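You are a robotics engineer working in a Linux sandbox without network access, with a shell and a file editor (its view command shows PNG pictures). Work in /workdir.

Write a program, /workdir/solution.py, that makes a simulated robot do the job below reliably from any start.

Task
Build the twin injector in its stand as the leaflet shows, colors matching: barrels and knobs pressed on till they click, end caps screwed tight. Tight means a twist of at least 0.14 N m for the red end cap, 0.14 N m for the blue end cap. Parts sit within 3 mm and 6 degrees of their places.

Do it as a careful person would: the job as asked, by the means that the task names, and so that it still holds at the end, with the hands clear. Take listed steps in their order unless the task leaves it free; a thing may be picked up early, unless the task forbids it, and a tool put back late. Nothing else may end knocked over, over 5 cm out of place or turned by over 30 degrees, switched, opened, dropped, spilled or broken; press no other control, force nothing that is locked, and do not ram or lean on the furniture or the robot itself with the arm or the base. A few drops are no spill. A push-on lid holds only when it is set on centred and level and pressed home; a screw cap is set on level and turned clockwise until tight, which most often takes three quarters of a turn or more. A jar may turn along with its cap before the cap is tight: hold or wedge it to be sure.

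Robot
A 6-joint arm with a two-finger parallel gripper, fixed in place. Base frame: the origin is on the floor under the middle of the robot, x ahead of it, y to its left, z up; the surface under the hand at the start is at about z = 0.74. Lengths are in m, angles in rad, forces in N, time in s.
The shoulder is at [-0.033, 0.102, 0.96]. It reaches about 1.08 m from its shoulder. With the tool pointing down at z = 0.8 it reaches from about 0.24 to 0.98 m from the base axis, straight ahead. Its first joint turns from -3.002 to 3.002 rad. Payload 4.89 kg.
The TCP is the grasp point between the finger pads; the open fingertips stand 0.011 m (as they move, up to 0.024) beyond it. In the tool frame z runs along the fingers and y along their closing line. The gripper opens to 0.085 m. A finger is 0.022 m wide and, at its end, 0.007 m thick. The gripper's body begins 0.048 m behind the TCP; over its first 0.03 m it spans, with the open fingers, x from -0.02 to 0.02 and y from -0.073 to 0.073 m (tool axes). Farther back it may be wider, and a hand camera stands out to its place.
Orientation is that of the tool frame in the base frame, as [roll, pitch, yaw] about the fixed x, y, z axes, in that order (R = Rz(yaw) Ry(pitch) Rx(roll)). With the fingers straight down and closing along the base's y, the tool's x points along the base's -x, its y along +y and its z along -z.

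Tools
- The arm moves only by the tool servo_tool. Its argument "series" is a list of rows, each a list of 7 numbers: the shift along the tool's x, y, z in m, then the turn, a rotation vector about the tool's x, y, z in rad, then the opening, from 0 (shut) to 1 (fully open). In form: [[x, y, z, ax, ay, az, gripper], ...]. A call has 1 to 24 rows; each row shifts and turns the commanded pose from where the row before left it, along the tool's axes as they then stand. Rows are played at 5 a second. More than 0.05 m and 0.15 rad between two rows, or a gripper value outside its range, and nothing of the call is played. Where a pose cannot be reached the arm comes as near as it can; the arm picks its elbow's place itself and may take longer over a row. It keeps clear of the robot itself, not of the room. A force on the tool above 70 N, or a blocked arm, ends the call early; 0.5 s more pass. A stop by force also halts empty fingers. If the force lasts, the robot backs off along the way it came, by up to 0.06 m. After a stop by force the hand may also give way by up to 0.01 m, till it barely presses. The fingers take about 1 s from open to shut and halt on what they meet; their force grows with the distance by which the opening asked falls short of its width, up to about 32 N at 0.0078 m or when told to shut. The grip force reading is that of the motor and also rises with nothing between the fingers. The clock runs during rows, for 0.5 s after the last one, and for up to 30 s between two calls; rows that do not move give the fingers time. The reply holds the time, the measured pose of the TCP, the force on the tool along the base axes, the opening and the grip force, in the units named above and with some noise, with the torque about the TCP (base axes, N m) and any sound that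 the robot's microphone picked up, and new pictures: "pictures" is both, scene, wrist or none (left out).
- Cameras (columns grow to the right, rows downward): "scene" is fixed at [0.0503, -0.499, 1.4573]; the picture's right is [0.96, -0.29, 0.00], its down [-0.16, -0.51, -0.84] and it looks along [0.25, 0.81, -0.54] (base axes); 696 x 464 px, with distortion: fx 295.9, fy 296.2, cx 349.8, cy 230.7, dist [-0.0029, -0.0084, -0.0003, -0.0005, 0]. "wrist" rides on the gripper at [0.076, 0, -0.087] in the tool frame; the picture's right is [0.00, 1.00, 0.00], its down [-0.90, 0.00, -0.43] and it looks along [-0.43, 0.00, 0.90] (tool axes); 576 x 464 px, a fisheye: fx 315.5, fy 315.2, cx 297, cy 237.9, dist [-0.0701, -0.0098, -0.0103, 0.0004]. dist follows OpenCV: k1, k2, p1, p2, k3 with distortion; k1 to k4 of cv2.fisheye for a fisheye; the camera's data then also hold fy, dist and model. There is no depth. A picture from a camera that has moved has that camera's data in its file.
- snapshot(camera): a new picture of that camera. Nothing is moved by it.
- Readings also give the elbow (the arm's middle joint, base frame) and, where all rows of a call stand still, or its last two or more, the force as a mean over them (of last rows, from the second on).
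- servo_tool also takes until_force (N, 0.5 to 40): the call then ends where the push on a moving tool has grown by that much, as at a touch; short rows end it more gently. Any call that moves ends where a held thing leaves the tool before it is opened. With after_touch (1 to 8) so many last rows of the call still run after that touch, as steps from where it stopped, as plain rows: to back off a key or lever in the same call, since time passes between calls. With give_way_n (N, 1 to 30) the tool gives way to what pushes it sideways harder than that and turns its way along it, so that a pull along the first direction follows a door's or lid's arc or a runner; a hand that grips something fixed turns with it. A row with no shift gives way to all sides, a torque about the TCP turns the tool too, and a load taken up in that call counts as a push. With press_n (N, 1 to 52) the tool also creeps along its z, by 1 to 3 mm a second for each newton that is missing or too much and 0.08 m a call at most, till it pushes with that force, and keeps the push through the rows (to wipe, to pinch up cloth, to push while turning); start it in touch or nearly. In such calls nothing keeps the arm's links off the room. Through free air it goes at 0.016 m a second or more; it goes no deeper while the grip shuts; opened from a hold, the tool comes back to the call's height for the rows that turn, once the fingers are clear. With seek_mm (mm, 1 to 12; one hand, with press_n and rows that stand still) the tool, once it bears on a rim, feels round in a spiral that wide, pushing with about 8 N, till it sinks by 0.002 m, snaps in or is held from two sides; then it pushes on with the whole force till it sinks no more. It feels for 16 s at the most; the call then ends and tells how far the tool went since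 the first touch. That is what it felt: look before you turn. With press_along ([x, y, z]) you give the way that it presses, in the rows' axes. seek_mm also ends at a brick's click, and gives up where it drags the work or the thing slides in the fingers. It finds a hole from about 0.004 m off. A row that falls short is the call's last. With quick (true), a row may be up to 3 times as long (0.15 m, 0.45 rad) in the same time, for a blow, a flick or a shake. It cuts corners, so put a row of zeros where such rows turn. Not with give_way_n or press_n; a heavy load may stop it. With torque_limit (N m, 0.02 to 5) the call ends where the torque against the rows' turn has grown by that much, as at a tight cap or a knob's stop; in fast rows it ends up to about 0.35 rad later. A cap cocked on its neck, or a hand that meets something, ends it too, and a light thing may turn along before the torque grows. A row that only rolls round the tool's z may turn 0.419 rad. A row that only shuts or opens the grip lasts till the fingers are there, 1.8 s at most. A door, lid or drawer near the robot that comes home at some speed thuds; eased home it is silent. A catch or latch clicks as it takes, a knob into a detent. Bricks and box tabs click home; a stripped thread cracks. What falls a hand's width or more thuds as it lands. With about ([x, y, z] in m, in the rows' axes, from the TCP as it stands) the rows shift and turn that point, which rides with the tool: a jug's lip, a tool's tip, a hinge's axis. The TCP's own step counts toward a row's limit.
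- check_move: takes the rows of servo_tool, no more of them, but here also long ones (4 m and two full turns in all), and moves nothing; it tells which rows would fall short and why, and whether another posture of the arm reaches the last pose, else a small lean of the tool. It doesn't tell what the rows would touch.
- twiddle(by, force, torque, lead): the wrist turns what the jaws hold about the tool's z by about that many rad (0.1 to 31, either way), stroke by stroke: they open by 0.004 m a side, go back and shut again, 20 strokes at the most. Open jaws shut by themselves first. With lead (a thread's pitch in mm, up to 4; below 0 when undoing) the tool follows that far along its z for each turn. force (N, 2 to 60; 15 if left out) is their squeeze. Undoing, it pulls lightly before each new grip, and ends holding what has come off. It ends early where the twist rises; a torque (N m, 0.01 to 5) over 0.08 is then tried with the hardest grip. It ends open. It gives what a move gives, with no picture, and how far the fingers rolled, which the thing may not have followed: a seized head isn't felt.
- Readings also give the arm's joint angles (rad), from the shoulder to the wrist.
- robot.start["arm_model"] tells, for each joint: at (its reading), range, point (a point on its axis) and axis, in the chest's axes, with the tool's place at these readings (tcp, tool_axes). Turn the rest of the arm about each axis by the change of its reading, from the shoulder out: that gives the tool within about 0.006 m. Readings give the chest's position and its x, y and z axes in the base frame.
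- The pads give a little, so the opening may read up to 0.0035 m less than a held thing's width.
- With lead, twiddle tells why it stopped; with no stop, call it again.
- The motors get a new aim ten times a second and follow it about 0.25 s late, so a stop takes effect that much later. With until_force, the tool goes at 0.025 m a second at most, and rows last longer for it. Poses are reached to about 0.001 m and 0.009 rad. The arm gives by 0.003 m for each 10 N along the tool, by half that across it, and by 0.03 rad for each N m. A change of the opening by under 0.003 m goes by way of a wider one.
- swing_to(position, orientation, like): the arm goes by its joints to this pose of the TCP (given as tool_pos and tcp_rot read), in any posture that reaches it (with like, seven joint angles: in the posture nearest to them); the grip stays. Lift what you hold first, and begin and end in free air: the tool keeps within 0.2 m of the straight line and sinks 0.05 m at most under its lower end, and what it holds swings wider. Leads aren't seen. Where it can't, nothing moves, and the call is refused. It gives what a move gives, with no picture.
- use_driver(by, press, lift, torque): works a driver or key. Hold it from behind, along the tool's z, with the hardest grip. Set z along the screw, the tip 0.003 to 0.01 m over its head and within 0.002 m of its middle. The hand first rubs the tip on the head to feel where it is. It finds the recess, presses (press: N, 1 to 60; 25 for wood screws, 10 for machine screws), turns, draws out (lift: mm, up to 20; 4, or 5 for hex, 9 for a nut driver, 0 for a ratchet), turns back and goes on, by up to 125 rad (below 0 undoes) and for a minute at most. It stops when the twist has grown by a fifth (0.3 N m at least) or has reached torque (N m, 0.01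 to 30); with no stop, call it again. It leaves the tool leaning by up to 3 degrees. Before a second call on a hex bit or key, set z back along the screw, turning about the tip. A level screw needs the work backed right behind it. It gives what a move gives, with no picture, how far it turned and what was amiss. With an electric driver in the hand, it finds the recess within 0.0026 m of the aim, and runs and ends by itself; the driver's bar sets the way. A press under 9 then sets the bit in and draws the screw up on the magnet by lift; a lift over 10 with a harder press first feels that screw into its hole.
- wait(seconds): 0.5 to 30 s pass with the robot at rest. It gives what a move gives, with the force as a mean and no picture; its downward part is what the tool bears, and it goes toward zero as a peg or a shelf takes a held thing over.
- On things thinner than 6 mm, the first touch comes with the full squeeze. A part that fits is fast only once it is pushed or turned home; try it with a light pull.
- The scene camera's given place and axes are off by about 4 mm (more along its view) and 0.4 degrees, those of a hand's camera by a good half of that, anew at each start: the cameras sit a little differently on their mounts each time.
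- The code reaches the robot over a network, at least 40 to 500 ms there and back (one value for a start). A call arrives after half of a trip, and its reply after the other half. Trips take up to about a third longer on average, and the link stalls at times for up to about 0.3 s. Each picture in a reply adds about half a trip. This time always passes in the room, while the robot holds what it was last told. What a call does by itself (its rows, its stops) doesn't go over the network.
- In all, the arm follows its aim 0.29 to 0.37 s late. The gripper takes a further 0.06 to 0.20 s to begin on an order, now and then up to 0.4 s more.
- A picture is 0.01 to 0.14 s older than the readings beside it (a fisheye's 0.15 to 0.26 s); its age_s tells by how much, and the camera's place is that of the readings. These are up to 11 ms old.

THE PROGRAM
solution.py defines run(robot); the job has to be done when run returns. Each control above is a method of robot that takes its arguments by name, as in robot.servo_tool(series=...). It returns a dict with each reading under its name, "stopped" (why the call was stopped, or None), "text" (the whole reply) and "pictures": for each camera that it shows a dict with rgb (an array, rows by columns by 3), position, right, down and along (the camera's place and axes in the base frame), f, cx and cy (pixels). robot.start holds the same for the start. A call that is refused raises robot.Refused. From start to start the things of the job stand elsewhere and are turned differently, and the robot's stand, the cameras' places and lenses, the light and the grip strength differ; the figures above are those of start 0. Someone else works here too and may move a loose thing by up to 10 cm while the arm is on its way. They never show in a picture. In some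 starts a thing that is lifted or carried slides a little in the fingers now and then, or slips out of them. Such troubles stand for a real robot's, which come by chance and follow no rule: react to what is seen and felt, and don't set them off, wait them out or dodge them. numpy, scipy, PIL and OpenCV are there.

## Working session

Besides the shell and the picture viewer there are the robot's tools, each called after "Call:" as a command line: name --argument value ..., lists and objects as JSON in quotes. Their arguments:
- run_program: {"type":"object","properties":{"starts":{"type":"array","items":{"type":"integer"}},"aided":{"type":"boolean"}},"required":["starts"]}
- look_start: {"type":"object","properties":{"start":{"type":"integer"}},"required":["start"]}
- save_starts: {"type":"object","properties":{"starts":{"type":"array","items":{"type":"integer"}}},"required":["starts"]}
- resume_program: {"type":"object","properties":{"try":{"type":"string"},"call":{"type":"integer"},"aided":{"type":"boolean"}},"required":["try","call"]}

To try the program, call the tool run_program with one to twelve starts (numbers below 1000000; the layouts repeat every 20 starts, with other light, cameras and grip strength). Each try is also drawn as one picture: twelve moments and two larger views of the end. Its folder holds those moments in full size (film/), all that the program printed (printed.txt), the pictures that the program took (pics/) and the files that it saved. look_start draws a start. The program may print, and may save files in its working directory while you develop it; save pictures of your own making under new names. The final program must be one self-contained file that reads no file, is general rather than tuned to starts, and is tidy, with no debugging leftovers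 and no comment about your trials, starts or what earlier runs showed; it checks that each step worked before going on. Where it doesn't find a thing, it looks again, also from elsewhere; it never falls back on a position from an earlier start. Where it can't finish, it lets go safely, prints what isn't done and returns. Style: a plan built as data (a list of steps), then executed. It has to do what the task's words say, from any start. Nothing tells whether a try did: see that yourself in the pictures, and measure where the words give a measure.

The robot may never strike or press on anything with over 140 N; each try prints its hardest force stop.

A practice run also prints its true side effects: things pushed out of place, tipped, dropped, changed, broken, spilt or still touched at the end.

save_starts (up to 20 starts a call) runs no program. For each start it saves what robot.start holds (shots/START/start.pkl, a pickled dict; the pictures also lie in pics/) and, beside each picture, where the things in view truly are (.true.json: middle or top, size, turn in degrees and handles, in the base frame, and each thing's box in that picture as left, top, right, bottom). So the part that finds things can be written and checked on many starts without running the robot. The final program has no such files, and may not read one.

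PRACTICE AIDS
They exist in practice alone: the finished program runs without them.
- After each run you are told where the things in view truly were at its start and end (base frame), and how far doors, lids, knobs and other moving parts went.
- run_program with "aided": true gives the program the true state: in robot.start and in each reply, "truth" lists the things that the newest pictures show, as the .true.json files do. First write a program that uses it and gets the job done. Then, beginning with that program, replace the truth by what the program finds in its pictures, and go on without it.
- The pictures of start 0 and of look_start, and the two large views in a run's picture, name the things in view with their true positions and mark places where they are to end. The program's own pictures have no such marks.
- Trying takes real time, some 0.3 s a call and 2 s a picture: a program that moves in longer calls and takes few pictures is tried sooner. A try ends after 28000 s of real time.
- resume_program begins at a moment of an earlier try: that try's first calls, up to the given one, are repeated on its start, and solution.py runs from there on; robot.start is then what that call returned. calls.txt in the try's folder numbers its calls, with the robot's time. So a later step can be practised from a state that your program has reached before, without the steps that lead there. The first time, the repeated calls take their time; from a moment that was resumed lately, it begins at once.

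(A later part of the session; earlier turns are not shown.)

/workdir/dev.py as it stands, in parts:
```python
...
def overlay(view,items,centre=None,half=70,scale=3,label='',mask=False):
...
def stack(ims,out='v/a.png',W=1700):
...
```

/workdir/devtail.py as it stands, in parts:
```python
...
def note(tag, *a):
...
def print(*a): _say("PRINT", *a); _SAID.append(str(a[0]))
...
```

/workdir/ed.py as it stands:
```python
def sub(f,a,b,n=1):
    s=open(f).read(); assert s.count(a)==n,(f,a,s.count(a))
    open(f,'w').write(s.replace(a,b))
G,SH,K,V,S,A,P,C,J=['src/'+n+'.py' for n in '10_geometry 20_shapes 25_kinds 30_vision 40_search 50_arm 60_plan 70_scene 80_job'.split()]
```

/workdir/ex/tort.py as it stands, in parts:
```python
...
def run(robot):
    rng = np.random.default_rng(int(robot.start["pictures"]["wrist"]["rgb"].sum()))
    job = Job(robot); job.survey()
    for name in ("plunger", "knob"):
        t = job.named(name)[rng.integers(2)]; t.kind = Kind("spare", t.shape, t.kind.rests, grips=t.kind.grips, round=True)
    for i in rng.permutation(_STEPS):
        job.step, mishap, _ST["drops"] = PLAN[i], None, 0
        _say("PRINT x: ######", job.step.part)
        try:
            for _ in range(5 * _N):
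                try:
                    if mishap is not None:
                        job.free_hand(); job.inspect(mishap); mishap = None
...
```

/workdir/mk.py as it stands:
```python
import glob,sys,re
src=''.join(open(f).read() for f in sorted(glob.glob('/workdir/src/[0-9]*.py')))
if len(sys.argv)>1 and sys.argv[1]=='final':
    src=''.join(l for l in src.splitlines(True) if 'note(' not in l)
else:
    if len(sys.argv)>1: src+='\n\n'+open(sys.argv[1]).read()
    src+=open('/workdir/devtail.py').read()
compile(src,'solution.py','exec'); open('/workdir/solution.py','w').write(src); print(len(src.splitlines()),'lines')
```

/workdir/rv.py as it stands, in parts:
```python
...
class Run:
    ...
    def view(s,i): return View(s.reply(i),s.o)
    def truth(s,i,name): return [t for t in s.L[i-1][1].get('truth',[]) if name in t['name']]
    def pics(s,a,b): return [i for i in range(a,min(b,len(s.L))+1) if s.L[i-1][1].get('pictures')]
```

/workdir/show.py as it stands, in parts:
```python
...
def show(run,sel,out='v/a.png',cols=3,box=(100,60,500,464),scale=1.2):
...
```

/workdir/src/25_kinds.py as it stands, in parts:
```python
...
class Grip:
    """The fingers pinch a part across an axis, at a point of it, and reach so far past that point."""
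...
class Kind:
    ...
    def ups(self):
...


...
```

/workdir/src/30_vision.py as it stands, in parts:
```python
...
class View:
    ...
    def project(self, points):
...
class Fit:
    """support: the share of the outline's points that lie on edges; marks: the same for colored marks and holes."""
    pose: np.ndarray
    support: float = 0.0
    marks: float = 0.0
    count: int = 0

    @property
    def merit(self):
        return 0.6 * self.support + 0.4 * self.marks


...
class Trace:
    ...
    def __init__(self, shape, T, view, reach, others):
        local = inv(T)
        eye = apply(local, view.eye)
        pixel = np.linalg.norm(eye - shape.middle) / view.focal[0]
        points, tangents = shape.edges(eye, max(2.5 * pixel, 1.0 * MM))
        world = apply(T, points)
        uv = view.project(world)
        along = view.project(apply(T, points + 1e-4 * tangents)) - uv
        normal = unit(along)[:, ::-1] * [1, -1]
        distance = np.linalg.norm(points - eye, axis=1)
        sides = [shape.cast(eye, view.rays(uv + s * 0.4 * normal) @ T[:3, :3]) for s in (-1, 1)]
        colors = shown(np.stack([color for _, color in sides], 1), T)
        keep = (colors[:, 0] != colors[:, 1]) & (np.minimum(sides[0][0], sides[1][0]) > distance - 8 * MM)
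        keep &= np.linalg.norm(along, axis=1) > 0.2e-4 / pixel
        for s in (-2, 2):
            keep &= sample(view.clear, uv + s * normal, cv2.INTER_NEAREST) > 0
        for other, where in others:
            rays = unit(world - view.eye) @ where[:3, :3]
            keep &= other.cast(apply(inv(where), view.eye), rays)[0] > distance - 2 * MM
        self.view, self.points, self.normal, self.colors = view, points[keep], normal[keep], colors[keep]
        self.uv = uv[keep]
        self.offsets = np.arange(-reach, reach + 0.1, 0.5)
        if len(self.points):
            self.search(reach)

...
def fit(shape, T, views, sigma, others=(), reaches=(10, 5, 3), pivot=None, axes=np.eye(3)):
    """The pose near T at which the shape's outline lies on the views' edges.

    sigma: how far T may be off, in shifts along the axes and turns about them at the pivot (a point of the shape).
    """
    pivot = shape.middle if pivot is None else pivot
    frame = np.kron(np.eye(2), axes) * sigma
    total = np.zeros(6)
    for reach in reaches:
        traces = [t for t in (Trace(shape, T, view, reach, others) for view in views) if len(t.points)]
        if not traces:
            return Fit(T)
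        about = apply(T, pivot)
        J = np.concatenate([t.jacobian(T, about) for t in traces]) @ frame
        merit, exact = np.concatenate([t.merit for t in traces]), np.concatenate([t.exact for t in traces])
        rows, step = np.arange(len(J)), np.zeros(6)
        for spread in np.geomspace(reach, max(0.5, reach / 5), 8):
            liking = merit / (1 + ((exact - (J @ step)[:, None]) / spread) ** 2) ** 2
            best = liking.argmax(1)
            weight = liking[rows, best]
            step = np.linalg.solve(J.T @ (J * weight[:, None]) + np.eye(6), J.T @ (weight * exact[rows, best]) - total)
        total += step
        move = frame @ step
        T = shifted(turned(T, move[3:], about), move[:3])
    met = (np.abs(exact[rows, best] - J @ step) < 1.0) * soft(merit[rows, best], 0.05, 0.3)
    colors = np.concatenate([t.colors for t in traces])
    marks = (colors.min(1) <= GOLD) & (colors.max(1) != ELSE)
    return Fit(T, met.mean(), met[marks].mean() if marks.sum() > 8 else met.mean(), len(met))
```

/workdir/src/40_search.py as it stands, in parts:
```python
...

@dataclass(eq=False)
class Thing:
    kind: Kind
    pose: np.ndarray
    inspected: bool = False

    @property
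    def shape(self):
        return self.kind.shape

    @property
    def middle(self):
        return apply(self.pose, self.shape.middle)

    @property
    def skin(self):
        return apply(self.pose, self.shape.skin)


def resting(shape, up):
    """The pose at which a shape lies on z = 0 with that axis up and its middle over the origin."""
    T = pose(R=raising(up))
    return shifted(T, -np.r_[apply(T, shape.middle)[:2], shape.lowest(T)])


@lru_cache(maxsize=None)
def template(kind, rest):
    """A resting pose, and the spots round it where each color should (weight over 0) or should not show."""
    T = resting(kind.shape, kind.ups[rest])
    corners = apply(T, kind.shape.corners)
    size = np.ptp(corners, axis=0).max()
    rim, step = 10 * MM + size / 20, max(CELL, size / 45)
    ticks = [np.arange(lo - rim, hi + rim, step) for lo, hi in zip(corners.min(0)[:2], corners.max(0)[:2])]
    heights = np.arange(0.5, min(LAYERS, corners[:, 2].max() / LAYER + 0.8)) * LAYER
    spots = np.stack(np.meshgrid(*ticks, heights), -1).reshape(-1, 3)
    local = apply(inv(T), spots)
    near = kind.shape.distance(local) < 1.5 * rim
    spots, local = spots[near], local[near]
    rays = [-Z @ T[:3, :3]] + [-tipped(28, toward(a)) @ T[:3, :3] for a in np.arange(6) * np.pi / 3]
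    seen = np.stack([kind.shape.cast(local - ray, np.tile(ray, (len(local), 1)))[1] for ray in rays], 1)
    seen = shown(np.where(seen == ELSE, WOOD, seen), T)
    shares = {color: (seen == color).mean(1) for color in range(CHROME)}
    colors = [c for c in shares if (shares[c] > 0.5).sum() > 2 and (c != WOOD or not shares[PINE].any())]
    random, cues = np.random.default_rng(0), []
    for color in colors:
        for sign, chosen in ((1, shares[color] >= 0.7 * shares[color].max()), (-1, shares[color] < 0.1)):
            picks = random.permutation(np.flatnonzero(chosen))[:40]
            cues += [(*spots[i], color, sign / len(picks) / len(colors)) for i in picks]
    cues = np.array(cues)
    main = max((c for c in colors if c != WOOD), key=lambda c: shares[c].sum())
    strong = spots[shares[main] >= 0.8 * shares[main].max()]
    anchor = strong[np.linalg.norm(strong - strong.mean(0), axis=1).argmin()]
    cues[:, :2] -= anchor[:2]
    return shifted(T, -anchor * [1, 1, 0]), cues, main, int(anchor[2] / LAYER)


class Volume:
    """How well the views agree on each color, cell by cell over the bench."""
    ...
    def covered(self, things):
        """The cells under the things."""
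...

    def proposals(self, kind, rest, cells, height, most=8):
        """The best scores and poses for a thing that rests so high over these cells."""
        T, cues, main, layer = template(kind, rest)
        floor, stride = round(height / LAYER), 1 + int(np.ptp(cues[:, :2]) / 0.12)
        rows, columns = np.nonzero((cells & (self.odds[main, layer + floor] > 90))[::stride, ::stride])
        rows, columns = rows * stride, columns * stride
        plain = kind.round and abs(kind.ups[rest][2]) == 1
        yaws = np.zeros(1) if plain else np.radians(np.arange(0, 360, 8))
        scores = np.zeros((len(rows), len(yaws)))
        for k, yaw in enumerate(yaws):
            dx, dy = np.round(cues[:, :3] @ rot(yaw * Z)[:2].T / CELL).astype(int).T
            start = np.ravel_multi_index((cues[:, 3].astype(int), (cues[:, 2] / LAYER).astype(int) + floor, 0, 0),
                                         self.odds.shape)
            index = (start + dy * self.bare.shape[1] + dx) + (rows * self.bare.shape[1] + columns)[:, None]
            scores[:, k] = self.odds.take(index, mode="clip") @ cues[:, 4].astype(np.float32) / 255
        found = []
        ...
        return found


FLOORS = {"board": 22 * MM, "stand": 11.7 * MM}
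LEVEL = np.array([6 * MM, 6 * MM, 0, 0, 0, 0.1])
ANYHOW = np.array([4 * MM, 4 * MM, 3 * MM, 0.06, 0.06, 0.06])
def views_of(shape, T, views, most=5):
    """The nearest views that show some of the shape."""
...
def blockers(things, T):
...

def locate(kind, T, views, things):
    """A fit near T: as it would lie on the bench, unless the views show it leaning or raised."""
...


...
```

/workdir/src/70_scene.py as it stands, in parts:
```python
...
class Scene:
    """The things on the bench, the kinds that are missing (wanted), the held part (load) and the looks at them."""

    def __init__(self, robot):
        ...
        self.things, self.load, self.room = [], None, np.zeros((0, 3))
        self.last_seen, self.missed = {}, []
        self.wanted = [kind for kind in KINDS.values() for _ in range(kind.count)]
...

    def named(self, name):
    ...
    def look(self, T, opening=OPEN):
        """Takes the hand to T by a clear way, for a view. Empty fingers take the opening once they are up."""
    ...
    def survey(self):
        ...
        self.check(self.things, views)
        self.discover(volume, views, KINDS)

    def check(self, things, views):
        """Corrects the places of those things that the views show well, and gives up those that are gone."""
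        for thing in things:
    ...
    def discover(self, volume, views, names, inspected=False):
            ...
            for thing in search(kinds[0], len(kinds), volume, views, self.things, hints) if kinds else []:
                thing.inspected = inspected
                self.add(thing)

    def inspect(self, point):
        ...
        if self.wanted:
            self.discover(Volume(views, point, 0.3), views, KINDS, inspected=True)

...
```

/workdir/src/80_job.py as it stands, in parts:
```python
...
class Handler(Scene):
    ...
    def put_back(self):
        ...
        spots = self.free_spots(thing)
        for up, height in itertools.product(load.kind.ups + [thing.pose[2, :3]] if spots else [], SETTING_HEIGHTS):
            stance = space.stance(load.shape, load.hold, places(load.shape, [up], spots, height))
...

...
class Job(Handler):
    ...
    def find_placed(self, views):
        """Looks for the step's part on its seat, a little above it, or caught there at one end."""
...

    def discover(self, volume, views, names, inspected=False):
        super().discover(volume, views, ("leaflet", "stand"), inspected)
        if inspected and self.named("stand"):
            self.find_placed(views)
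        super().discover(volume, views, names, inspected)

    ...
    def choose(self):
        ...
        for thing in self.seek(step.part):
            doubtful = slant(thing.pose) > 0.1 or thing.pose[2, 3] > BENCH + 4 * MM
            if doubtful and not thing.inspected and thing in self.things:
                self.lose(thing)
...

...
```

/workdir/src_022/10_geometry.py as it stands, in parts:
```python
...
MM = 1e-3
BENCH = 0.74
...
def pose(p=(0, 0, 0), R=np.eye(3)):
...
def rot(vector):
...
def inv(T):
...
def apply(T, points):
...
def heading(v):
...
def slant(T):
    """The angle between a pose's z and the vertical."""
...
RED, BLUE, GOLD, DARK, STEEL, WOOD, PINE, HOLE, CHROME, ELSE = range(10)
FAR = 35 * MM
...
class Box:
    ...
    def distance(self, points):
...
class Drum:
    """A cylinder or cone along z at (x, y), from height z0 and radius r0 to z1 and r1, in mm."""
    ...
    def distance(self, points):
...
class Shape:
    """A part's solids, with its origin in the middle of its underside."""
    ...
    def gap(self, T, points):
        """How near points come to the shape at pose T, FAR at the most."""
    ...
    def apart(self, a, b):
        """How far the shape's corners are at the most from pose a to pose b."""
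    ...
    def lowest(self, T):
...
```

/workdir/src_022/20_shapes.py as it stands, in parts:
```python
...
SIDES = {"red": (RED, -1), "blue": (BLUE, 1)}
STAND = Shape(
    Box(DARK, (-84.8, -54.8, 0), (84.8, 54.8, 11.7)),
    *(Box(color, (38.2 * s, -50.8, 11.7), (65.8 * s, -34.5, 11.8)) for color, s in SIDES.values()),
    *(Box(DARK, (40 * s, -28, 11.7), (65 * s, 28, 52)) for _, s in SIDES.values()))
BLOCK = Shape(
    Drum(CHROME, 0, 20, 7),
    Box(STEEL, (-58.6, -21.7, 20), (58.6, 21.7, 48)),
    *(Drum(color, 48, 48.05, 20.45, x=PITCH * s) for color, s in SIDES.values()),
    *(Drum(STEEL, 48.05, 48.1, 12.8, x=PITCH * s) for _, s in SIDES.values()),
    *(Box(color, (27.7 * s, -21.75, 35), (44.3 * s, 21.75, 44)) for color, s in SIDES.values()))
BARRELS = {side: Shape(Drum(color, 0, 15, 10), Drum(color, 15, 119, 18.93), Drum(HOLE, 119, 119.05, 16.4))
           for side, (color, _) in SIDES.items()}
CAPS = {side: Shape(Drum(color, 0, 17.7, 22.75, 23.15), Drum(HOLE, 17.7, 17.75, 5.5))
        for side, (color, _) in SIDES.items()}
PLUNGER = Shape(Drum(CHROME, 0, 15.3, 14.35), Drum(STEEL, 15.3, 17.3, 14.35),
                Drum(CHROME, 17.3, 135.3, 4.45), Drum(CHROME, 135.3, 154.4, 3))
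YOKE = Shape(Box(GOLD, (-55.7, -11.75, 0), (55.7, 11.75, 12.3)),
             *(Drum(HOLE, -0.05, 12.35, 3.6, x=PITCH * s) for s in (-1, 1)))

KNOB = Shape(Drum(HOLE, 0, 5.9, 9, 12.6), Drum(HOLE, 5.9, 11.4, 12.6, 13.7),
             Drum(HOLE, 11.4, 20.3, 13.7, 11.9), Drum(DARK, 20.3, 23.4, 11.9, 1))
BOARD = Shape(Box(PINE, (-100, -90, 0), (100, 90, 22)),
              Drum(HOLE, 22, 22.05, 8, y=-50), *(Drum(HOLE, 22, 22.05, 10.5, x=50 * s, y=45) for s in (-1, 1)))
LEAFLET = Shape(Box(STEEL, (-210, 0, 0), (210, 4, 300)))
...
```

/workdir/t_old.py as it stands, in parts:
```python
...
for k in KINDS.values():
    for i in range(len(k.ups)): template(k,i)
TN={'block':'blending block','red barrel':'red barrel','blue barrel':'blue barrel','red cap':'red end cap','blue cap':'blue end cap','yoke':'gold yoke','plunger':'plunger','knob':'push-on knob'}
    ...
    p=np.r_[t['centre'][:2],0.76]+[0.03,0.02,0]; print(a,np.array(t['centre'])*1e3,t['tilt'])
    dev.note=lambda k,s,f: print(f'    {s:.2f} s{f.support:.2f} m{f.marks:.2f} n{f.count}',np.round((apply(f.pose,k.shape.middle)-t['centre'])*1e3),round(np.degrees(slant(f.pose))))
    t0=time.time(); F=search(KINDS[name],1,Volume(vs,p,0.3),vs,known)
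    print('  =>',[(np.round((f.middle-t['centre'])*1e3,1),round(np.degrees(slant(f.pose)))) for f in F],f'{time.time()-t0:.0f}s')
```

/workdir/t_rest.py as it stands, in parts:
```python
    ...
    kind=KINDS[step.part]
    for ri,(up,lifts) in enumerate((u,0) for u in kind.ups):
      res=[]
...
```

```bash
cd /workdir && export OMP_NUM_THREADS=1 OPENBLAS_NUM_THREADS=1 && python3 - <<'E'
from ed import *
s=open(K).read()
a=s.index('@dataclass(eq=False)\nclass Kind')
s=s[:a]+'''@dataclass(eq=False)
class Kind:
    """A kind of thing. Each way that it can lie is given by its axis that then points up.

    rests: the ways to set it down, each with how many lifts that is from upright. balances: other ways that it stays.
    leans: some ways that it may be propped on other things. stub: how deep it sinks into the board's holes, in mm.
    """
    name: str
    shape: Shape
    rests: list
    balances: list = ()
    leans: list = ()
    grips: list = ()
    round: bool = False
    count: int = 1
    stub: float = 0.0

    @property
    def stable(self):
        return [up for up, _ in self.rests] + list(self.balances)


def tipped(degrees, way=X):
    return np.cos(np.radians(degrees)) * Z + np.sin(np.radians(degrees)) * way


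ROUND_RESTS = [(Z, 0), (X, 1), (-Z, 2)]

KINDS = {kind.name: kind for kind in [
    Kind("leaflet", LEAFLET, [(tipped(30, -Y), 0)]),
    Kind("stand", STAND, [(Z, 0)]),
    Kind("board", BOARD, [(Z, 0)]),
    Kind("block", BLOCK, [(tipped(21), 0), (tipped(-21), 0), (X, 1), (-X, 1), (Y, 2), (-Y, 2), (-Z, 2)], stub=20,
         balances=[Z, tipped(54, Y), tipped(-54, Y)],
         grips=[*(Grip((x, 0, 34), 43.4, 16) for x in (0, -14, 14, -36, 36)),
                *(Grip((x, 0, 34), 28, 14, 2) for x in (-36, 36))]),
    *(Kind(f"{side} barrel", BARRELS[side], ROUND_RESTS, round=True, stub=15,
           leans=[tipped(degrees) for degrees in (30, 55, 75, 105, 125, 150)],
           grips=[Grip((0, 0, z), 38, 14) for z in (91, 75, 55)]) for side in SIDES),
    *(Kind(f"{side} cap", CAPS[side], ROUND_RESTS, round=True,
           leans=[tipped(degrees) for degrees in (25, 55, 125, 155)],
           grips=[Grip((0, 0, z), 46.3, 6) for z in (11, 6.5)]) for side in SIDES),
    Kind("yoke", YOKE, [(Z, 0), (X, 1), (Y, 2)], leans=[tipped(13), tipped(28)],
         grips=[*(Grip((x, 0, 8), 23.5, 4.5) for x in (0, -14, 14, -36, 36)), Grip((36, 0, 6), 12.3, 6, 2)]),
    Kind("plunger", PLUNGER, [(Z, 0), (tipped(94.7), 1)], round=True, count=2,
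         leans=[tipped(degrees) for degrees in (25, 50, 68, 82, 104, 116)],
         grips=[Grip((0, 0, z), 8.9, 14) for z in (124, 90, 50)]),
    Kind("knob", KNOB, ROUND_RESTS, round=True, count=2, balances=[tipped(60)],
         grips=[Grip((0, 0, 10.5), 27.3, 7.5)])]}
'''
open(K,'w').write(s)
sub(J,'load.kind.ups +','load.kind.stable +')
sub(S,'''def template(kind, rest):
    """A resting pose, and the spots round it where each color should (weight over 0) or should not show."""
    T = resting(kind.shape, kind.ups[rest])''','''def template(kind, up):
    """A resting pose, and the spots round it where each color should (weight over 0) or should not show."""
    T = resting(kind.shape, up)''')
sub(S,'def proposals(self, kind, rest, cells, height, most=8):','def proposals(self, kind, up, cells, height, most=8):')
sub(S,'template(kind, rest)','template(kind, tuple(up))')
sub(S,'''        plain = kind.round and abs(kind.ups[rest][2]) == 1
        yaws = np.zeros(1) if plain else np.radians(np.arange(0, 360, 8))''','''        yaws = np.zeros(1) if kind.round and abs(up[2]) == 1 else np.radians(np.arange(0, 360, 8))''')
s=open(S).read()
a=s.index('def locate(')
s=s[:a]+'''def touches(shape, T, things, gap):
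    skin = apply(T, shape.skin)
    return any(thing.shape.gap(thing.pose, skin) < gap for thing in things)


def borne(kind, T, things):
    """Whether a thing could stay at T: by itself on the bench, or on other things."""
    height, up = kind.shape.lowest(T) - BENCH, T[2, :3]
    own = np.array([np.hypot(up[0], up[1]), 0, up[2]]) if kind.round else up
    by_itself = height < 3 * MM and max(own @ stable for stable in kind.stable) > np.cos(0.1)
    return height > -3 * MM and (by_itself or touches(kind.shape, T, things, 4 * MM))


def locate(kind, T, views, things):
    """A fit near T: at that height and slant, unless the views show it otherwise."""
    views, others = views_of(kind.shape, T, views), blockers(things, T)
    if kind.shape is LEAFLET:
        return fit(kind.shape, T, views, 3 * LEVEL, others, (30, 20, 10, 5, 3))
    flat = fit(kind.shape, T, views, LEVEL, others)
    if len(views) < 2 or not kind.grips:
        return flat
    if not borne(kind, flat.pose, []):
        free = fit(kind.shape, flat.pose, views, 2 * ANYHOW, others, (14, 10, 5, 3))
    else:
        free = fit(kind.shape, flat.pose, views, ANYHOW, others)
    differs = kind.shape.apart(free.pose, flat.pose) > 3 * MM and free.support > flat.support + 0.08
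    return free if borne(kind, free.pose, things) and (differs or not borne(kind, flat.pose, things)) else flat


def overlaps(shape, T, things):
    core = apply(T, 0.2 * shape.middle + 0.8 * shape.skin[::1 + len(shape.skin) // 300])
    return any((t.shape.distance(apply(inv(t.pose), core)) < 0).mean() > 0.2 for t in things)


def guesses_for(kind, volume, known):
    """Scores and poses for a thing on the bench, on or in the board, on the stand, or propped on something."""
    bench = (volume.bench > 0) & ~volume.covered([t for t in known if t.kind.name in ("leaflet", "board")])
    guesses = []
    for up in kind.stable:
        floors = [(bench, 0.0)]
        for thing in known if kind.grips else []:
            if thing.kind.name in FLOORS:
                sunk = kind.stub * (thing.shape is BOARD and up[2] == 1)
                floors += [(volume.covered([thing]), FLOORS[thing.kind.name] - depth * MM) for depth in {0, sunk}]
        guesses += [(score + (0.2 if up[2] == 1 else 0), T)
                    for cells, height in floors for score, T in volume.proposals(kind, up, cells, height)]
    near = ndimage.binary_dilation(volume.covered(known), iterations=25) & (volume.bench > 0)
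    guesses += [(score, T) for up in kind.leans for score, T in volume.proposals(kind, up, near, 0.0)
                if touches(kind.shape, T, known, 15 * MM)]
    return guesses


def search(kind, wanted, volume, views, known, hints=()):
    """Up to so many things of a kind that the views show besides the known ones. hints: poses to try as well."""
    guesses = sorted(guesses_for(kind, volume, known) + [(0.5, T) for T in hints], key=lambda guess: -guess[0])
    tried, found = [], []
    for score, T in guesses:
        sure = [(thing, first) for total, first, thing in found if total > 1.2]
        outdone = [thing for thing, first in sure if first > score + 0.25]
        if len(outdone) >= wanted or len(tried) >= 20 + 10 * wanted:
            break
        if overlaps(kind.shape, T, known + outdone) or len(sure) >= wanted and not touches(
                kind.shape, T, [thing for thing, _ in sure], FAR / 2):
            continue
        result = locate(kind, T, views, known)
        note(kind, score, result)
        merit = result.merit * (1 if not kind.grips or borne(kind, result.pose, known) else 0.7)
        tried.append((score + merit, score, merit, Thing(kind, result.pose)))
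        found = []
        for total, first, merit, thing in sorted(tried, key=lambda entry: -entry[0]):
            if merit > 0.35 and total > 0.85 and not overlaps(kind.shape, thing.pose, known + [f[2] for f in found]):
                found.append((total, first, thing))
    return [thing for _, _, thing in found[:wanted]]
'''
open(S,'w').write(s)
sub(C,'self.discover(Volume(views, point, 0.3), views, KINDS, inspected=True)','self.discover(Volume(views, point, 0.22), views, KINDS, inspected=True)')
sub('t_old.py','for i in range(len(k.ups)): template(k,i)','for u in [*k.stable,*k.leans]: template(k,tuple(u))')
sub('t_old.py','Volume(vs,p,0.3)','Volume(vs,p,0.22)')
sub('t_old.py','''    dev.note=lambda k,s,f: print(f'    {s:.2f} s{f.support:.2f} m{f.marks:.2f} n{f.count}',np.round((apply(f.pose,k.shape.middle)-t['centre'])*1e3),round(np.degrees(slant(f.pose))))''','''    N=[]; dev.note=lambda *a:N.append(a)''')
sub('t_old.py','''    print('  =>',''','''    for k,s,f in sorted(N,key=lambda n:-n[1]-n[2].merit)[:4]: print(f'    {s:.2f} s{f.support:.2f} m{f.marks:.2f} n{f.count}',np.round((apply(f.pose,k.shape.middle)-t['centre'])*1e3),round(np.degrees(slant(f.pose))),borne(k,f.pose,known))
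    print('  =>',len(N),''')
sub('t_rest.py','kind.ups','[*kind.stable,*kind.leans]')
E
python3 t_old.py 023_start37:256:plunger 023_start37:291:plunger 020_start1:122:plunger 020_start1:195:plunger "023_start37:97:blue barrel" 023_start26:392:knob 023_start28:322:knob 023_start28:478:knob & python3 t_det.py 0 4 7 > /tmp/d.txt; wait; cat /tmp/d.txt
```

```text
023_start37:256:plunger [759.  29. 750.] 95
    0.57 s0.70 m0.70 n416 [ 0.  0. -1.] 95 True
    0.85 s0.32 m0.32 n568 [-60.   5.  67.] 0 True
    0.60 s0.25 m0.25 n526 [-171.  -14.   67.] 0 True
    0.59 s0.26 m0.26 n593 [-169.  -16.   79.] 0 True
  => 8 [(array([ 0.4,  0.4, -0.6]), 95)] 3s
023_start37:291:plunger [432. 365. 768.] 80
    0.53 s0.64 m0.64 n466 [ 0.  0. -3.] 82 True
    0.79 s0.33 m0.33 n609 [23. 63. 49.] 0 True
    0.57 s0.32 m0.32 n339 [265. -10. -19.] 95 True
    0.59 s0.28 m0.28 n630 [223.  44.  49.] 0 True
  => 30 [(array([ 0. ,  0.2, -3. ]), 82)] 11s
020_start1:122:plunger [746. 289. 750.] 95
    0.54 s0.61 m0.61 n401 [-0.  0. -1.] 95 True
    0.64 s0.34 m0.34 n616 [-64.  17.  67.] 0 True
    0.47 s0.47 m0.47 n278 [48. 44. -1.] 95 True
    0.61 s0.32 m0.32 n100 [247.  41.  -1.] 95 True
  => 30 [(array([-0.2,  0.2, -0.6]), 95)] 9s
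020_start1:195:plunger [254. 554. 750.] 95
    0.66 s0.49 m0.49 n491 [ 0. -1. -1.] 95 True
    0.81 s0.27 m0.27 n611 [52. 34. 67.] 0 True
    0.69 s0.17 m0.17 n175 [-184. -151.   67.] 0 True
    0.46 s0.28 m0.28 n181 [-170. -163.   -1.] 95 True
  => 16 [(array([ 0.2, -1. , -0.6]), 95)] 5s
023_start37:97:blue barrel [646.  25. 788.] 124
    0.51 s0.57 m0.57 n465 [ 1.  1. -0.] 124 True
    0.40 s0.57 m0.57 n465 [ 1.  1. -0.] 124 True
    0.49 s0.48 m0.38 n553 [ 9. 10. -8.] 56 True
    0.40 s0.32 m0.23 n570 [ 4.  5. -3.] 57 True
  => 30 [(array([ 0.8,  0.8, -0.1]), 124)] 9s
023_start26:392:knob [851. 134. 753.] 58
    0.69 s0.75 m0.75 n195 [-1.  1. -1.] 180 True
    0.67 s0.57 m0.57 n164 [-1. -0.  1.] 90 True
    0.70 s0.53 m0.53 n265 [-0.  1. -1.] 0 True
    0.54 s0.67 m0.67 n259 [-1.  0.  1.] 60 True
  => 11 [(array([-0.6,  1. , -1.3]), 180)] 3s
023_start28:322:knob [ 861. -193.  752.] 180
    0.73 s0.81 m0.81 n75 [-0. -0. -0.] 180 True
    0.63 s0.90 m0.90 n82 [-2.  3.  2.] 90 True
    0.68 s0.74 m0.74 n95 [-0.  0. -0.] 0 True
    0.48 s0.83 m0.83 n63 [-1.  1.  2.] 90 True
  => 9 [(array([-0.5, -0.1, -0.3]), 180)] 2s
023_start28:478:knob [ 700. -100.  752.] 180
    0.56 s0.67 m0.67 n120 [-1.  0. -0.] 180 True
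    0.48 s0.66 m0.66 n105 [-2.  0.  2.] 90 True
    0.62 s0.46 m0.46 n166 [-2.  0. -0.] 0 True
    0.46 s0.53 m0.53 n134 [-2.  1.  2.] 60 True
  => 10 [(array([-1. ,  0.2, -0.3]), 180)] 2s
0 6s 36s leaflet 72,77,77(58,31) | stand 90,81,59 | board 86,90,90 | block 67,74,79 | redbarr 75,84,42(52,31) | bluebar 84,76,56 | redcap 97,92,96 | bluecap 91,96,88 | yoke 82,90,99 | plunger 78,94,94/74,92,92 | knob TILT180 TILT180 68,98,98/68,96,96
4 6s 34s leaflet 72,80,80(61,30) | stand 101,89,87 | board 87,88,88 | block 56,69,95 | redbarr 81,80,38 | bluebar 84,79,35 | redcap 98,95,95 | bluecap 99,94,100 | yoke 75,91,77 | plunger 71,88,88/64,89,89(65,36) | knob TILT180 TILT180 63,93,93/60,96,96
7 6s 33s leaflet 78,88,88(61,26) | stand 96,84,74 | board 75,80,80 | block 80,74,79 | redbarr 62,88,88(54,21) | bluebar 80,77,47 | redcap 93,97,91 | bluecap 92,99,100 | yoke 80,94,84 | plunger 83,94,94/80,91,91 | knob TILT180 TILT180 72,98,98/66,93,93
```

```bash
cd /workdir && export OMP_NUM_THREADS=1 OPENBLAS_NUM_THREADS=1 && rm -f v/*.png && cat > crops2.py <<'E'
# crops2.py name mm RUN:a-b ... : brightened crops, of the same size in mm, round every true thing of that name that is low and near
from rv import *
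name,mm=sys.argv[1],float(sys.argv[2]); ims=[]
for a in sys.argv[3:]:
    run,calls=a.split(':'); r=Run(run)
    for c in calls.split(','):
        for c in (r.pics(*map(int,c.split('-'))) if '-' in c else [int(c)]):
            v=r.view(c); ts=[t for i in (c,c-1,c+1,c-2,c+2,c-3,c-4,c-5,c-6,c-7,c-8) if 0<i<=len(r.L) for t in r.truth(i,name) if t['centre'][2]<0.8][:2]
            if not ts: continue
            near=min(ts,key=lambda t:np.linalg.norm(v.project(np.array(t['centre']))-[297,220])); p=np.array(near['centre'])
            d=np.linalg.norm(p-v.eye); half=int(mm*1e-3/d*315); u=v.project(p); x,y=int(u[0]-half),int(u[1]-half)
            if not(0<u[0]<576 and 0<u[1]<464) or d>0.42: continue
            rgb=(255*(v.rgb/255.*1.5).clip(0,1)**0.7).astype(np.uint8)
            im=Image.fromarray(rgb).crop((x,y,x+2*half,y+2*half)).resize((186,186),Image.BICUBIC); ImageDraw.Draw(im).text((2,2),f"{run[-2:]}:{c} t{near['tilt']} d{d*100:.0f}",fill=(0,0,255)); ims.append(im)
stack(ims)
E
python3 crops2.py knob 22 023_start26:392-402,410-420 023_start28:322-332,478-490 022_start2:255-275 022_start3:260-290 022_start10:250-280
```

```text
(no output)
```

View /workdir/v/a.png

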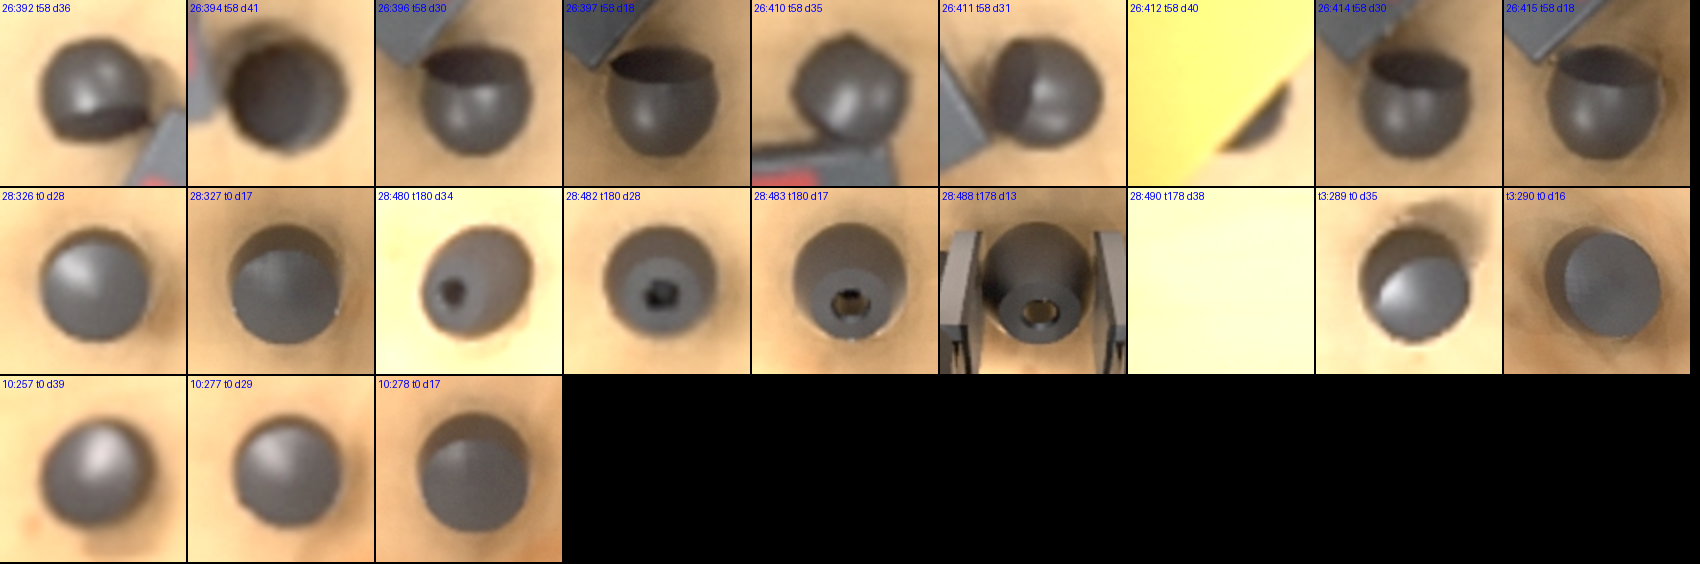

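```bash
cd /workdir && export OMP_NUM_THREADS=1 OPENBLAS_NUM_THREADS=1 && python3 - <<'E'
from ed import *
sub(V,'''    colors = np.concatenate([t.colors for t in traces])
    marks = (colors.min(1) <= GOLD) & (colors.max(1) != ELSE)
''','''    marks = np.concatenate([t.colors for t in traces]).max(1) < CHROME
''')
sub(V,'the same for colored marks and holes','the same for the edges within it')
sub(SH,'''KNOB = Shape(Drum(HOLE, 0, 5.9, 9, 12.6),''','''KNOB = Shape(Drum(DARK, -0.05, 0, 3.6), Drum(HOLE, 0, 5.9, 9, 12.6),''')
E
python3 t_old.py 023_start26:392:knob 023_start26:410:knob 023_start28:322:knob 023_start28:478:knob 023_start28:594:knob & python3 t_det.py 0 4 7 > /tmp/d.txt; wait; cat /tmp/d.txt
```

```text
023_start26:392:knob [851. 134. 753.] 58
    0.67 s0.69 m0.22 n219 [-1.  1. -1.] 180 True
    0.54 s0.67 m0.37 n259 [-1.  0.  1.] 60 True
    0.71 s0.53 m0.00 n265 [-0.  1. -1.] 0 True
    0.66 s0.52 m0.05 n183 [-1. -0.  1.] 90 True
  => 30 [(array([-0.6,  1. , -1.3]), 180)] 11s
023_start26:410:knob [851. 134. 753.] 58
    0.55 s0.54 m0.07 n258 [-1.  1. -1.] 180 True
    0.65 s0.43 m0.00 n321 [-1.  1. -1.] 0 True
    0.53 s0.44 m0.17 n273 [-1.  1.  1.] 60 True
    0.45 s0.47 m0.18 n263 [-1.  0.  1.] 60 True
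  => 30 [(array([-1.1,  1.1, -1.3]), 180)] 10s
023_start28:322:knob [ 861. -193.  752.] 180
    0.78 s0.78 m0.78 n99 [-1.  0. -0.] 180 True
    0.69 s0.74 m0.18 n95 [-0.  0. -0.] 0 True
    0.58 s0.68 m0.17 n99 [-2.  2.  2.] 60 True
    0.61 s0.69 m0.00 n107 [-2.  2.  2.] 90 True
  => 9 [(array([-0.9,  0.5, -0.3]), 180)] 3s
023_start28:478:knob [ 700. -100.  752.] 180
    0.58 s0.65 m0.46 n137 [-1.  0. -0.] 180 True
    0.62 s0.46 m0.00 n168 [-2.  0. -0.] 0 True
    0.46 s0.53 m0.13 n137 [-2.  1.  2.] 60 True
    0.48 s0.54 m0.00 n138 [-2.  0.  2.] 90 True
  => 30 [(array([-1.1,  0.2, -0.3]), 180)] 10s
023_start28:594:knob [ 701. -100.  752.] 180
    0.56 s0.62 m0.22 n139 [-0.  0. -0.] 180 True
    0.60 s0.46 m0.00 n168 [-1.  1. -0.] 0 True
    0.48 s0.51 m0.00 n137 [-1.  0.  2.] 90 True
    0.46 s0.52 m0.00 n124 [-1.  1.  2.] 90 True
  => 30 [(array([-0.1,  0.5, -0.3]), 180)] 11s
0 8s 42s leaflet 72,77,77(58,31) | stand 90,81,59 | board 86,90,93 | block 67,74,79 | redbarr 75,84,42(52,31) | bluebar 84,76,56 | redcap 97,92,96 | bluecap 91,96,88 | yoke 82,90,99 | plunger 78,94,94/74,92,92 | knob 80,81,47/70,88,60
4 8s 43s leaflet 72,80,80(61,30) | stand 101,89,87 | board 87,88,99 | block 56,69,95 | redbarr 81,80,38 | bluebar 84,79,35 | redcap 98,95,95 | bluecap 99,94,100 | yoke 75,91,77 | plunger 71,88,88/64,89,89(65,36) | knob 68,84,53/63,75,35
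7 7s 27s leaflet 78,88,88(61,26) | stand 96,84,74 | board 75,80,66 | block 80,74,79 | redbarr 62,88,88(54,21) | bluebar 80,77,47 | redcap 93,97,91 | bluecap 92,99,100 | yoke 80,94,84 | plunger 83,94,94/80,91,91 | knob 79,87,54/70,77,51
```

```bash
cd /workdir && export OMP_NUM_THREADS=1 OPENBLAS_NUM_THREADS=1 && python3 - <<'E'
from ed import *
sub(V,'''        self.view, self.points, self.normal, self.colors = view''','''        colors[np.isin(colors, (DARK, HOLE)).all(1)] = HOLE
        self.view, self.points, self.normal, self.colors = view''')
E
cat > t_k.py <<'E'
from rv import *
r=Run('023_start26'); ims=[]
for cs in ((392,393,394),(410,411,412),(392,393,394,396,397)):
    vs=[r.view(i) for i in cs]; res=[]
    for yaw in np.radians(np.arange(0,360,30)):
        T=pose([.851,.134,BENCH],rot(yaw*Z))@resting(KNOB,tipped(60)); f=locate(KINDS['knob'],T,vs,[]); res.append(f)
    print(cs,' '.join(f'{np.degrees(heading(f.pose[:3,2])):.0f}:{f.support*100:.0f},{f.marks*100:.0f}' for f in res))
    b=max(res,key=lambda f:f.merit)
    for up in (Z,-Z):
        f=locate(KINDS['knob'],pose([.851,.134,BENCH])@resting(KNOB,up),vs,[]); print('   ',up,round(f.support,2),round(f.marks,2))
    for v in vs[-3:]:
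        v.rgb=(255*(v.rgb/255.*1.5).clip(0,1)**0.7).astype(np.uint8); ims.append(overlay(v,[(KNOB,b.pose)],half=30,scale=5.5))
stack(ims)
E
python3 t_k.py
```

```text
(392, 393, 394) 177:53,8 -146:54,12 -116:57,12 -89:65,31 -77:72,46 -28:47,13 4:51,18 33:56,9 60:54,13 90:52,15 118:63,38 146:59,29
    [0. 0. 1.] 0.55 0.02
    [-0. -0. -1.] 0.68 0.12
(410, 411, 412) 178:37,7 -146:42,21 -115:40,12 -89:54,33 -71:52,22 -33:34,11 -1:35,19 35:46,25 59:43,14 90:47,7 122:50,13 151:50,33
    [0. 0. 1.] 0.44 0.04
    [-0. -0. -1.] 0.55 0.11
(392, 393, 394, 396, 397) 178:43,9 -146:38,7 -114:44,7 -84:62,51 -79:59,45 -30:39,15 4:42,21 33:45,9 57:48,23 90:45,15 119:45,11 145:47,19
    [0. 0. 1.] 0.43 0.07
    [-0. -0. -1.] 0.57 0.14
```

View /workdir/v/a.png

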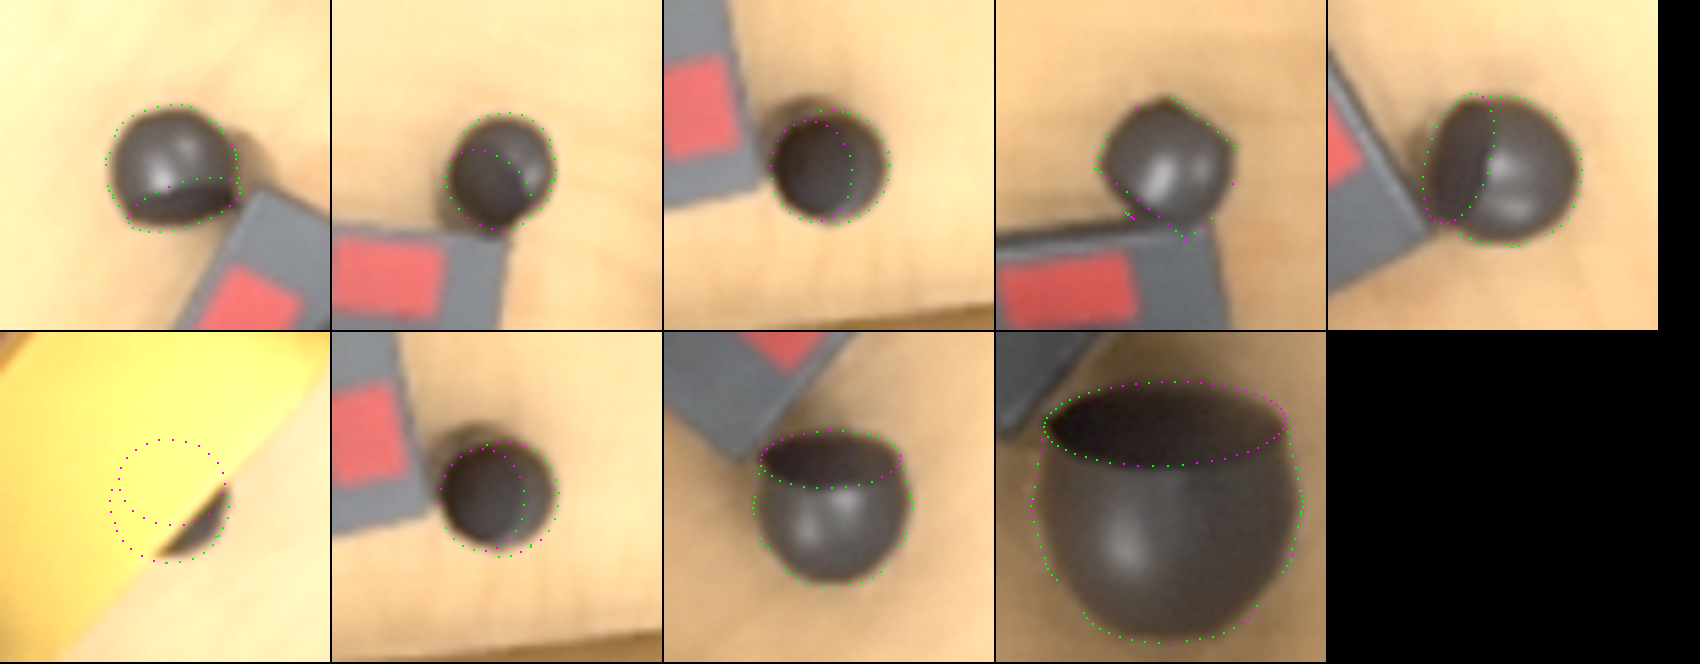

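```bash
cd /workdir && export OMP_NUM_THREADS=1 OPENBLAS_NUM_THREADS=1 && python3 - <<'E'
from ed import *
s=open(S).read()
a=s.index('def search(')
s=s[:a]+'''def search(kind, wanted, volume, views, known, hints=()):
    """Up to so many things of a kind that the views show besides the known ones. hints: poses to try as well."""
    guesses = sorted(guesses_for(kind, volume, known) + [(0.5, T) for T in hints], key=lambda guess: -guess[0])
    tried, found = [], {}
    for score, T in guesses:
        sure = [thing for thing, (first, merit) in found.items() if first + merit > 1.2]
        settled = [thing for thing in sure if found[thing][0] > score + 0.3]
        if len(settled) >= wanted or len(tried) >= 20 + 10 * wanted:
            break
        if overlaps(kind.shape, T, known + settled) or len(sure) >= wanted and not touches(kind.shape, T, sure, FAR / 2):
            continue
        result = locate(kind, T, views, known)
        note(kind, score, result)
        merit = result.merit * (1 if not kind.grips or borne(kind, result.pose, known) else 0.7)
        tried.append((score, merit, Thing(kind, result.pose)))
        found = {}
        for first, merit, thing in sorted(tried, key=lambda entry: -0.5 * entry[0] - entry[1]):
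            if merit > max(0.35, 0.85 - first) and not overlaps(kind.shape, thing.pose, [*known, *found]):
                found[thing] = first, merit
    return list(found)[:wanted]


def way_up(thing, views, known):
    """The best of all the ways for a small round thing to lie where it is."""
    kind, poses = thing.kind, [thing.pose]
    floor = np.r_[thing.middle[:2], kind.shape.lowest(thing.pose)]
    for up in kind.stable:
        yaws = [0] if abs(up[2]) == 1 else np.radians(np.arange(0, 360, 30))
        poses += [pose(floor, rot(yaw * Z)) @ resting(kind.shape, up) for yaw in yaws]
    fits = [locate(kind, T, views, known) for T in poses]
    for f in sorted(fits, key=lambda f: -f.merit)[:4]: note(kind, 0, f)
    return max(fits, key=lambda f: f.merit + 0.08 * (slant(f.pose) < 0.1)).pose
'''
open(S,'w').write(s)
sub(C,'''    def discover(self, volume, views, names, inspected=False):
''','''    def discover(self, volume, views, names, focus=None):
        """Searches for the missing things of these names. focus: a point that the views show from near by."""
''')
sub(C,'''                thing.inspected = inspected
''','''                thing.inspected = focus is not None and np.linalg.norm((thing.middle - focus)[:2]) < 0.1
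                if thing.inspected and np.ptp(thing.shape.corners) < 0.05:
                    thing.pose = way_up(thing, views, self.things)
''')
sub(C,'views, KINDS, inspected=True)','views, KINDS, point)')
sub(C,'''        self.discover(volume, views, KINDS)

''','''        self.discover(volume, views, KINDS)
        self.plain = [thing for thing in self.things if slant(thing.pose) < 0.1 and thing.pose[2, 3] < BENCH + 4 * MM]

''')
sub(C,'''        self.last_seen, self.missed = {}, []''','''        self.plain, self.last_seen, self.missed = [], {}, []''')
sub(C,'''    """The things on the bench, the kinds that are missing (wanted), the held part (load) and the looks at them."""
''','''    """What is known of the bench, and the looks at it.

    wanted: the kinds that are missing. load: the held part. room: bare spots of the bench.
    plain: the things that stood upright at first, and need no closer look. missed: where grips have failed.
    """
''')
sub(J,'''    def discover(self, volume, views, names, inspected=False):
        super().discover(volume, views, ("leaflet", "stand"), inspected)
        if inspected and self.named("stand"):
            self.find_placed(views)
        super().discover(volume, views, names, inspected)''','''    def discover(self, volume, views, names, focus=None):
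        super().discover(volume, views, ("leaflet", "stand"), focus)
        if focus is not None and self.named("stand"):
            self.find_placed(views)
        super().discover(volume, views, names, focus)''')
sub(J,'''            doubtful = slant(thing.pose) > 0.1 or thing.pose[2, 3] > BENCH + 4 * MM
            if doubtful and not thing.inspected and thing in self.things:''','''            if thing in self.things and not (thing.inspected or thing in self.plain):''')
sub('t_old.py','''    print('  =>',len(N),''','''    if name=='knob': F[0].pose=way_up(F[0],vs,known)
    print('  =>',len(N),''')
sub('ex/tort.py','t.kind.rests, grips','t.kind.rests, t.kind.balances, grips')
E
python3 t_old.py 023_start26:392:knob 023_start26:410:knob 023_start28:322:knob 023_start28:478:knob 023_start28:594:knob 023_start37:291:plunger "023_start37:97:blue barrel" 023_start33:29:block| grep -v "^    " & python3 t_det.py 1 2 3 > /tmp/d.txt; wait; cat /tmp/d.txt; python3 mk.py ex/tort.py
```

```text
023_start26:392:knob [851. 134. 753.] 58
  => 34 [(array([-0.5,  0.7, -0.9]), 58)] 14s
023_start26:410:knob [851. 134. 753.] 58
  => 34 [(array([-1.1,  0.5,  0.9]), 60)] 13s
023_start28:322:knob [ 861. -193.  752.] 180
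  => 15 [(array([-0.5,  0. , -0.3]), 180)] 4s
023_start28:478:knob [ 700. -100.  752.] 180
  => 14 [(array([-1.1,  0.2, -0.3]), 180)] 5s
023_start28:594:knob [ 701. -100.  752.] 180
  => 34 [(array([-0.1,  0.5, -0.3]), 180)] 8s
023_start37:291:plunger [432. 365. 768.] 80
  => 30 [(array([ 0. ,  0.2, -3. ]), 82)] 10s
023_start37:97:blue barrel [646.  25. 788.] 124
  => 30 [(array([ 0.8,  0.8, -0.1]), 124)] 10s
023_start33:29:block [ 608. -184.  759.] 54
  => 20 [(array([-0.2, -0.5,  0.9]), 54)] 11s
1 6s 30s leaflet 70,68,68(54,30) | stand 93,79,62 | board 86,81,88 | block DZ-2 76,82,87 | redbarr 73,75,37 | bluebar 79,76,35 | redcap 99,94,94 | bluecap TILT180 77,95,95 | yoke 79,78,70 | plunger 80,91,91/68,91,91 | knob 75,80,44/69,82,44
2 4s 47s leaflet 73,78,78(62,41) | stand 101,91,89 | board 85,97,100 | block 76,82,87 | redbarr 73,86,40(53,21) | bluebar 83,81,51 | redcap 93,99,100 | bluecap 85,99,95 | yoke 83,92,99 | plunger 76,96,96/68,94,94(45,32) | knob 77,89,63/49,76,50(53,11)
3 7s 35s leaflet 80,88,88(60,37) | stand 98,89,83 | board 88,90,100 | block 63,79,77 | redbarr 82,82,41 | bluebar 81,86,58 | redcap 97,96,97 | bluecap 90,99,100 | yoke 82,97,100 | plunger 90,96,96/81,96,96 | knob 71,88,62/70,89,72
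2101 lines
```

```bash
cd /workdir && export OMP_NUM_THREADS=1 OPENBLAS_NUM_THREADS=1 && python3 - <<'E'
from ed import *
sub(S,'''        for first, merit, thing in sorted(tried, key=lambda entry: -0.5 * entry[0] - entry[1]):''','''        for first, merit, thing in sorted(tried, key=lambda t: -0.5 * t[0] - t[1] - 0.1 * (slant(t[2].pose) < 0.1)):''')
E
python3 t_old.py 023_start37:291:plunger 020_start1:195:plunger 023_start37:256:plunger| grep -v "^    " & python3 t_det.py 1 > /tmp/d.txt; wait; cat /tmp/d.txt; python3 mk.py ex/tort.py
```

```text
023_start37:291:plunger [432. 365. 768.] 80
  => 30 [(array([ 0. ,  0.2, -3. ]), 82)] 9s
020_start1:195:plunger [254. 554. 750.] 95
  => 16 [(array([ 0.2, -1. , -0.6]), 95)] 5s
023_start37:256:plunger [759.  29. 750.] 95
  => 8 [(array([ 0.4,  0.4, -0.6]), 95)] 3s
1 7s 32s leaflet 70,68,68(54,30) | stand 93,79,62 | board 86,81,88 | block DZ-2 76,82,87 | redbarr 73,75,37 | bluebar 79,76,35 | redcap 99,94,94 | bluecap 90,91,79 | yoke 79,78,70 | plunger 80,91,91/68,91,91 | knob 75,80,44/69,82,44
2101 lines
```

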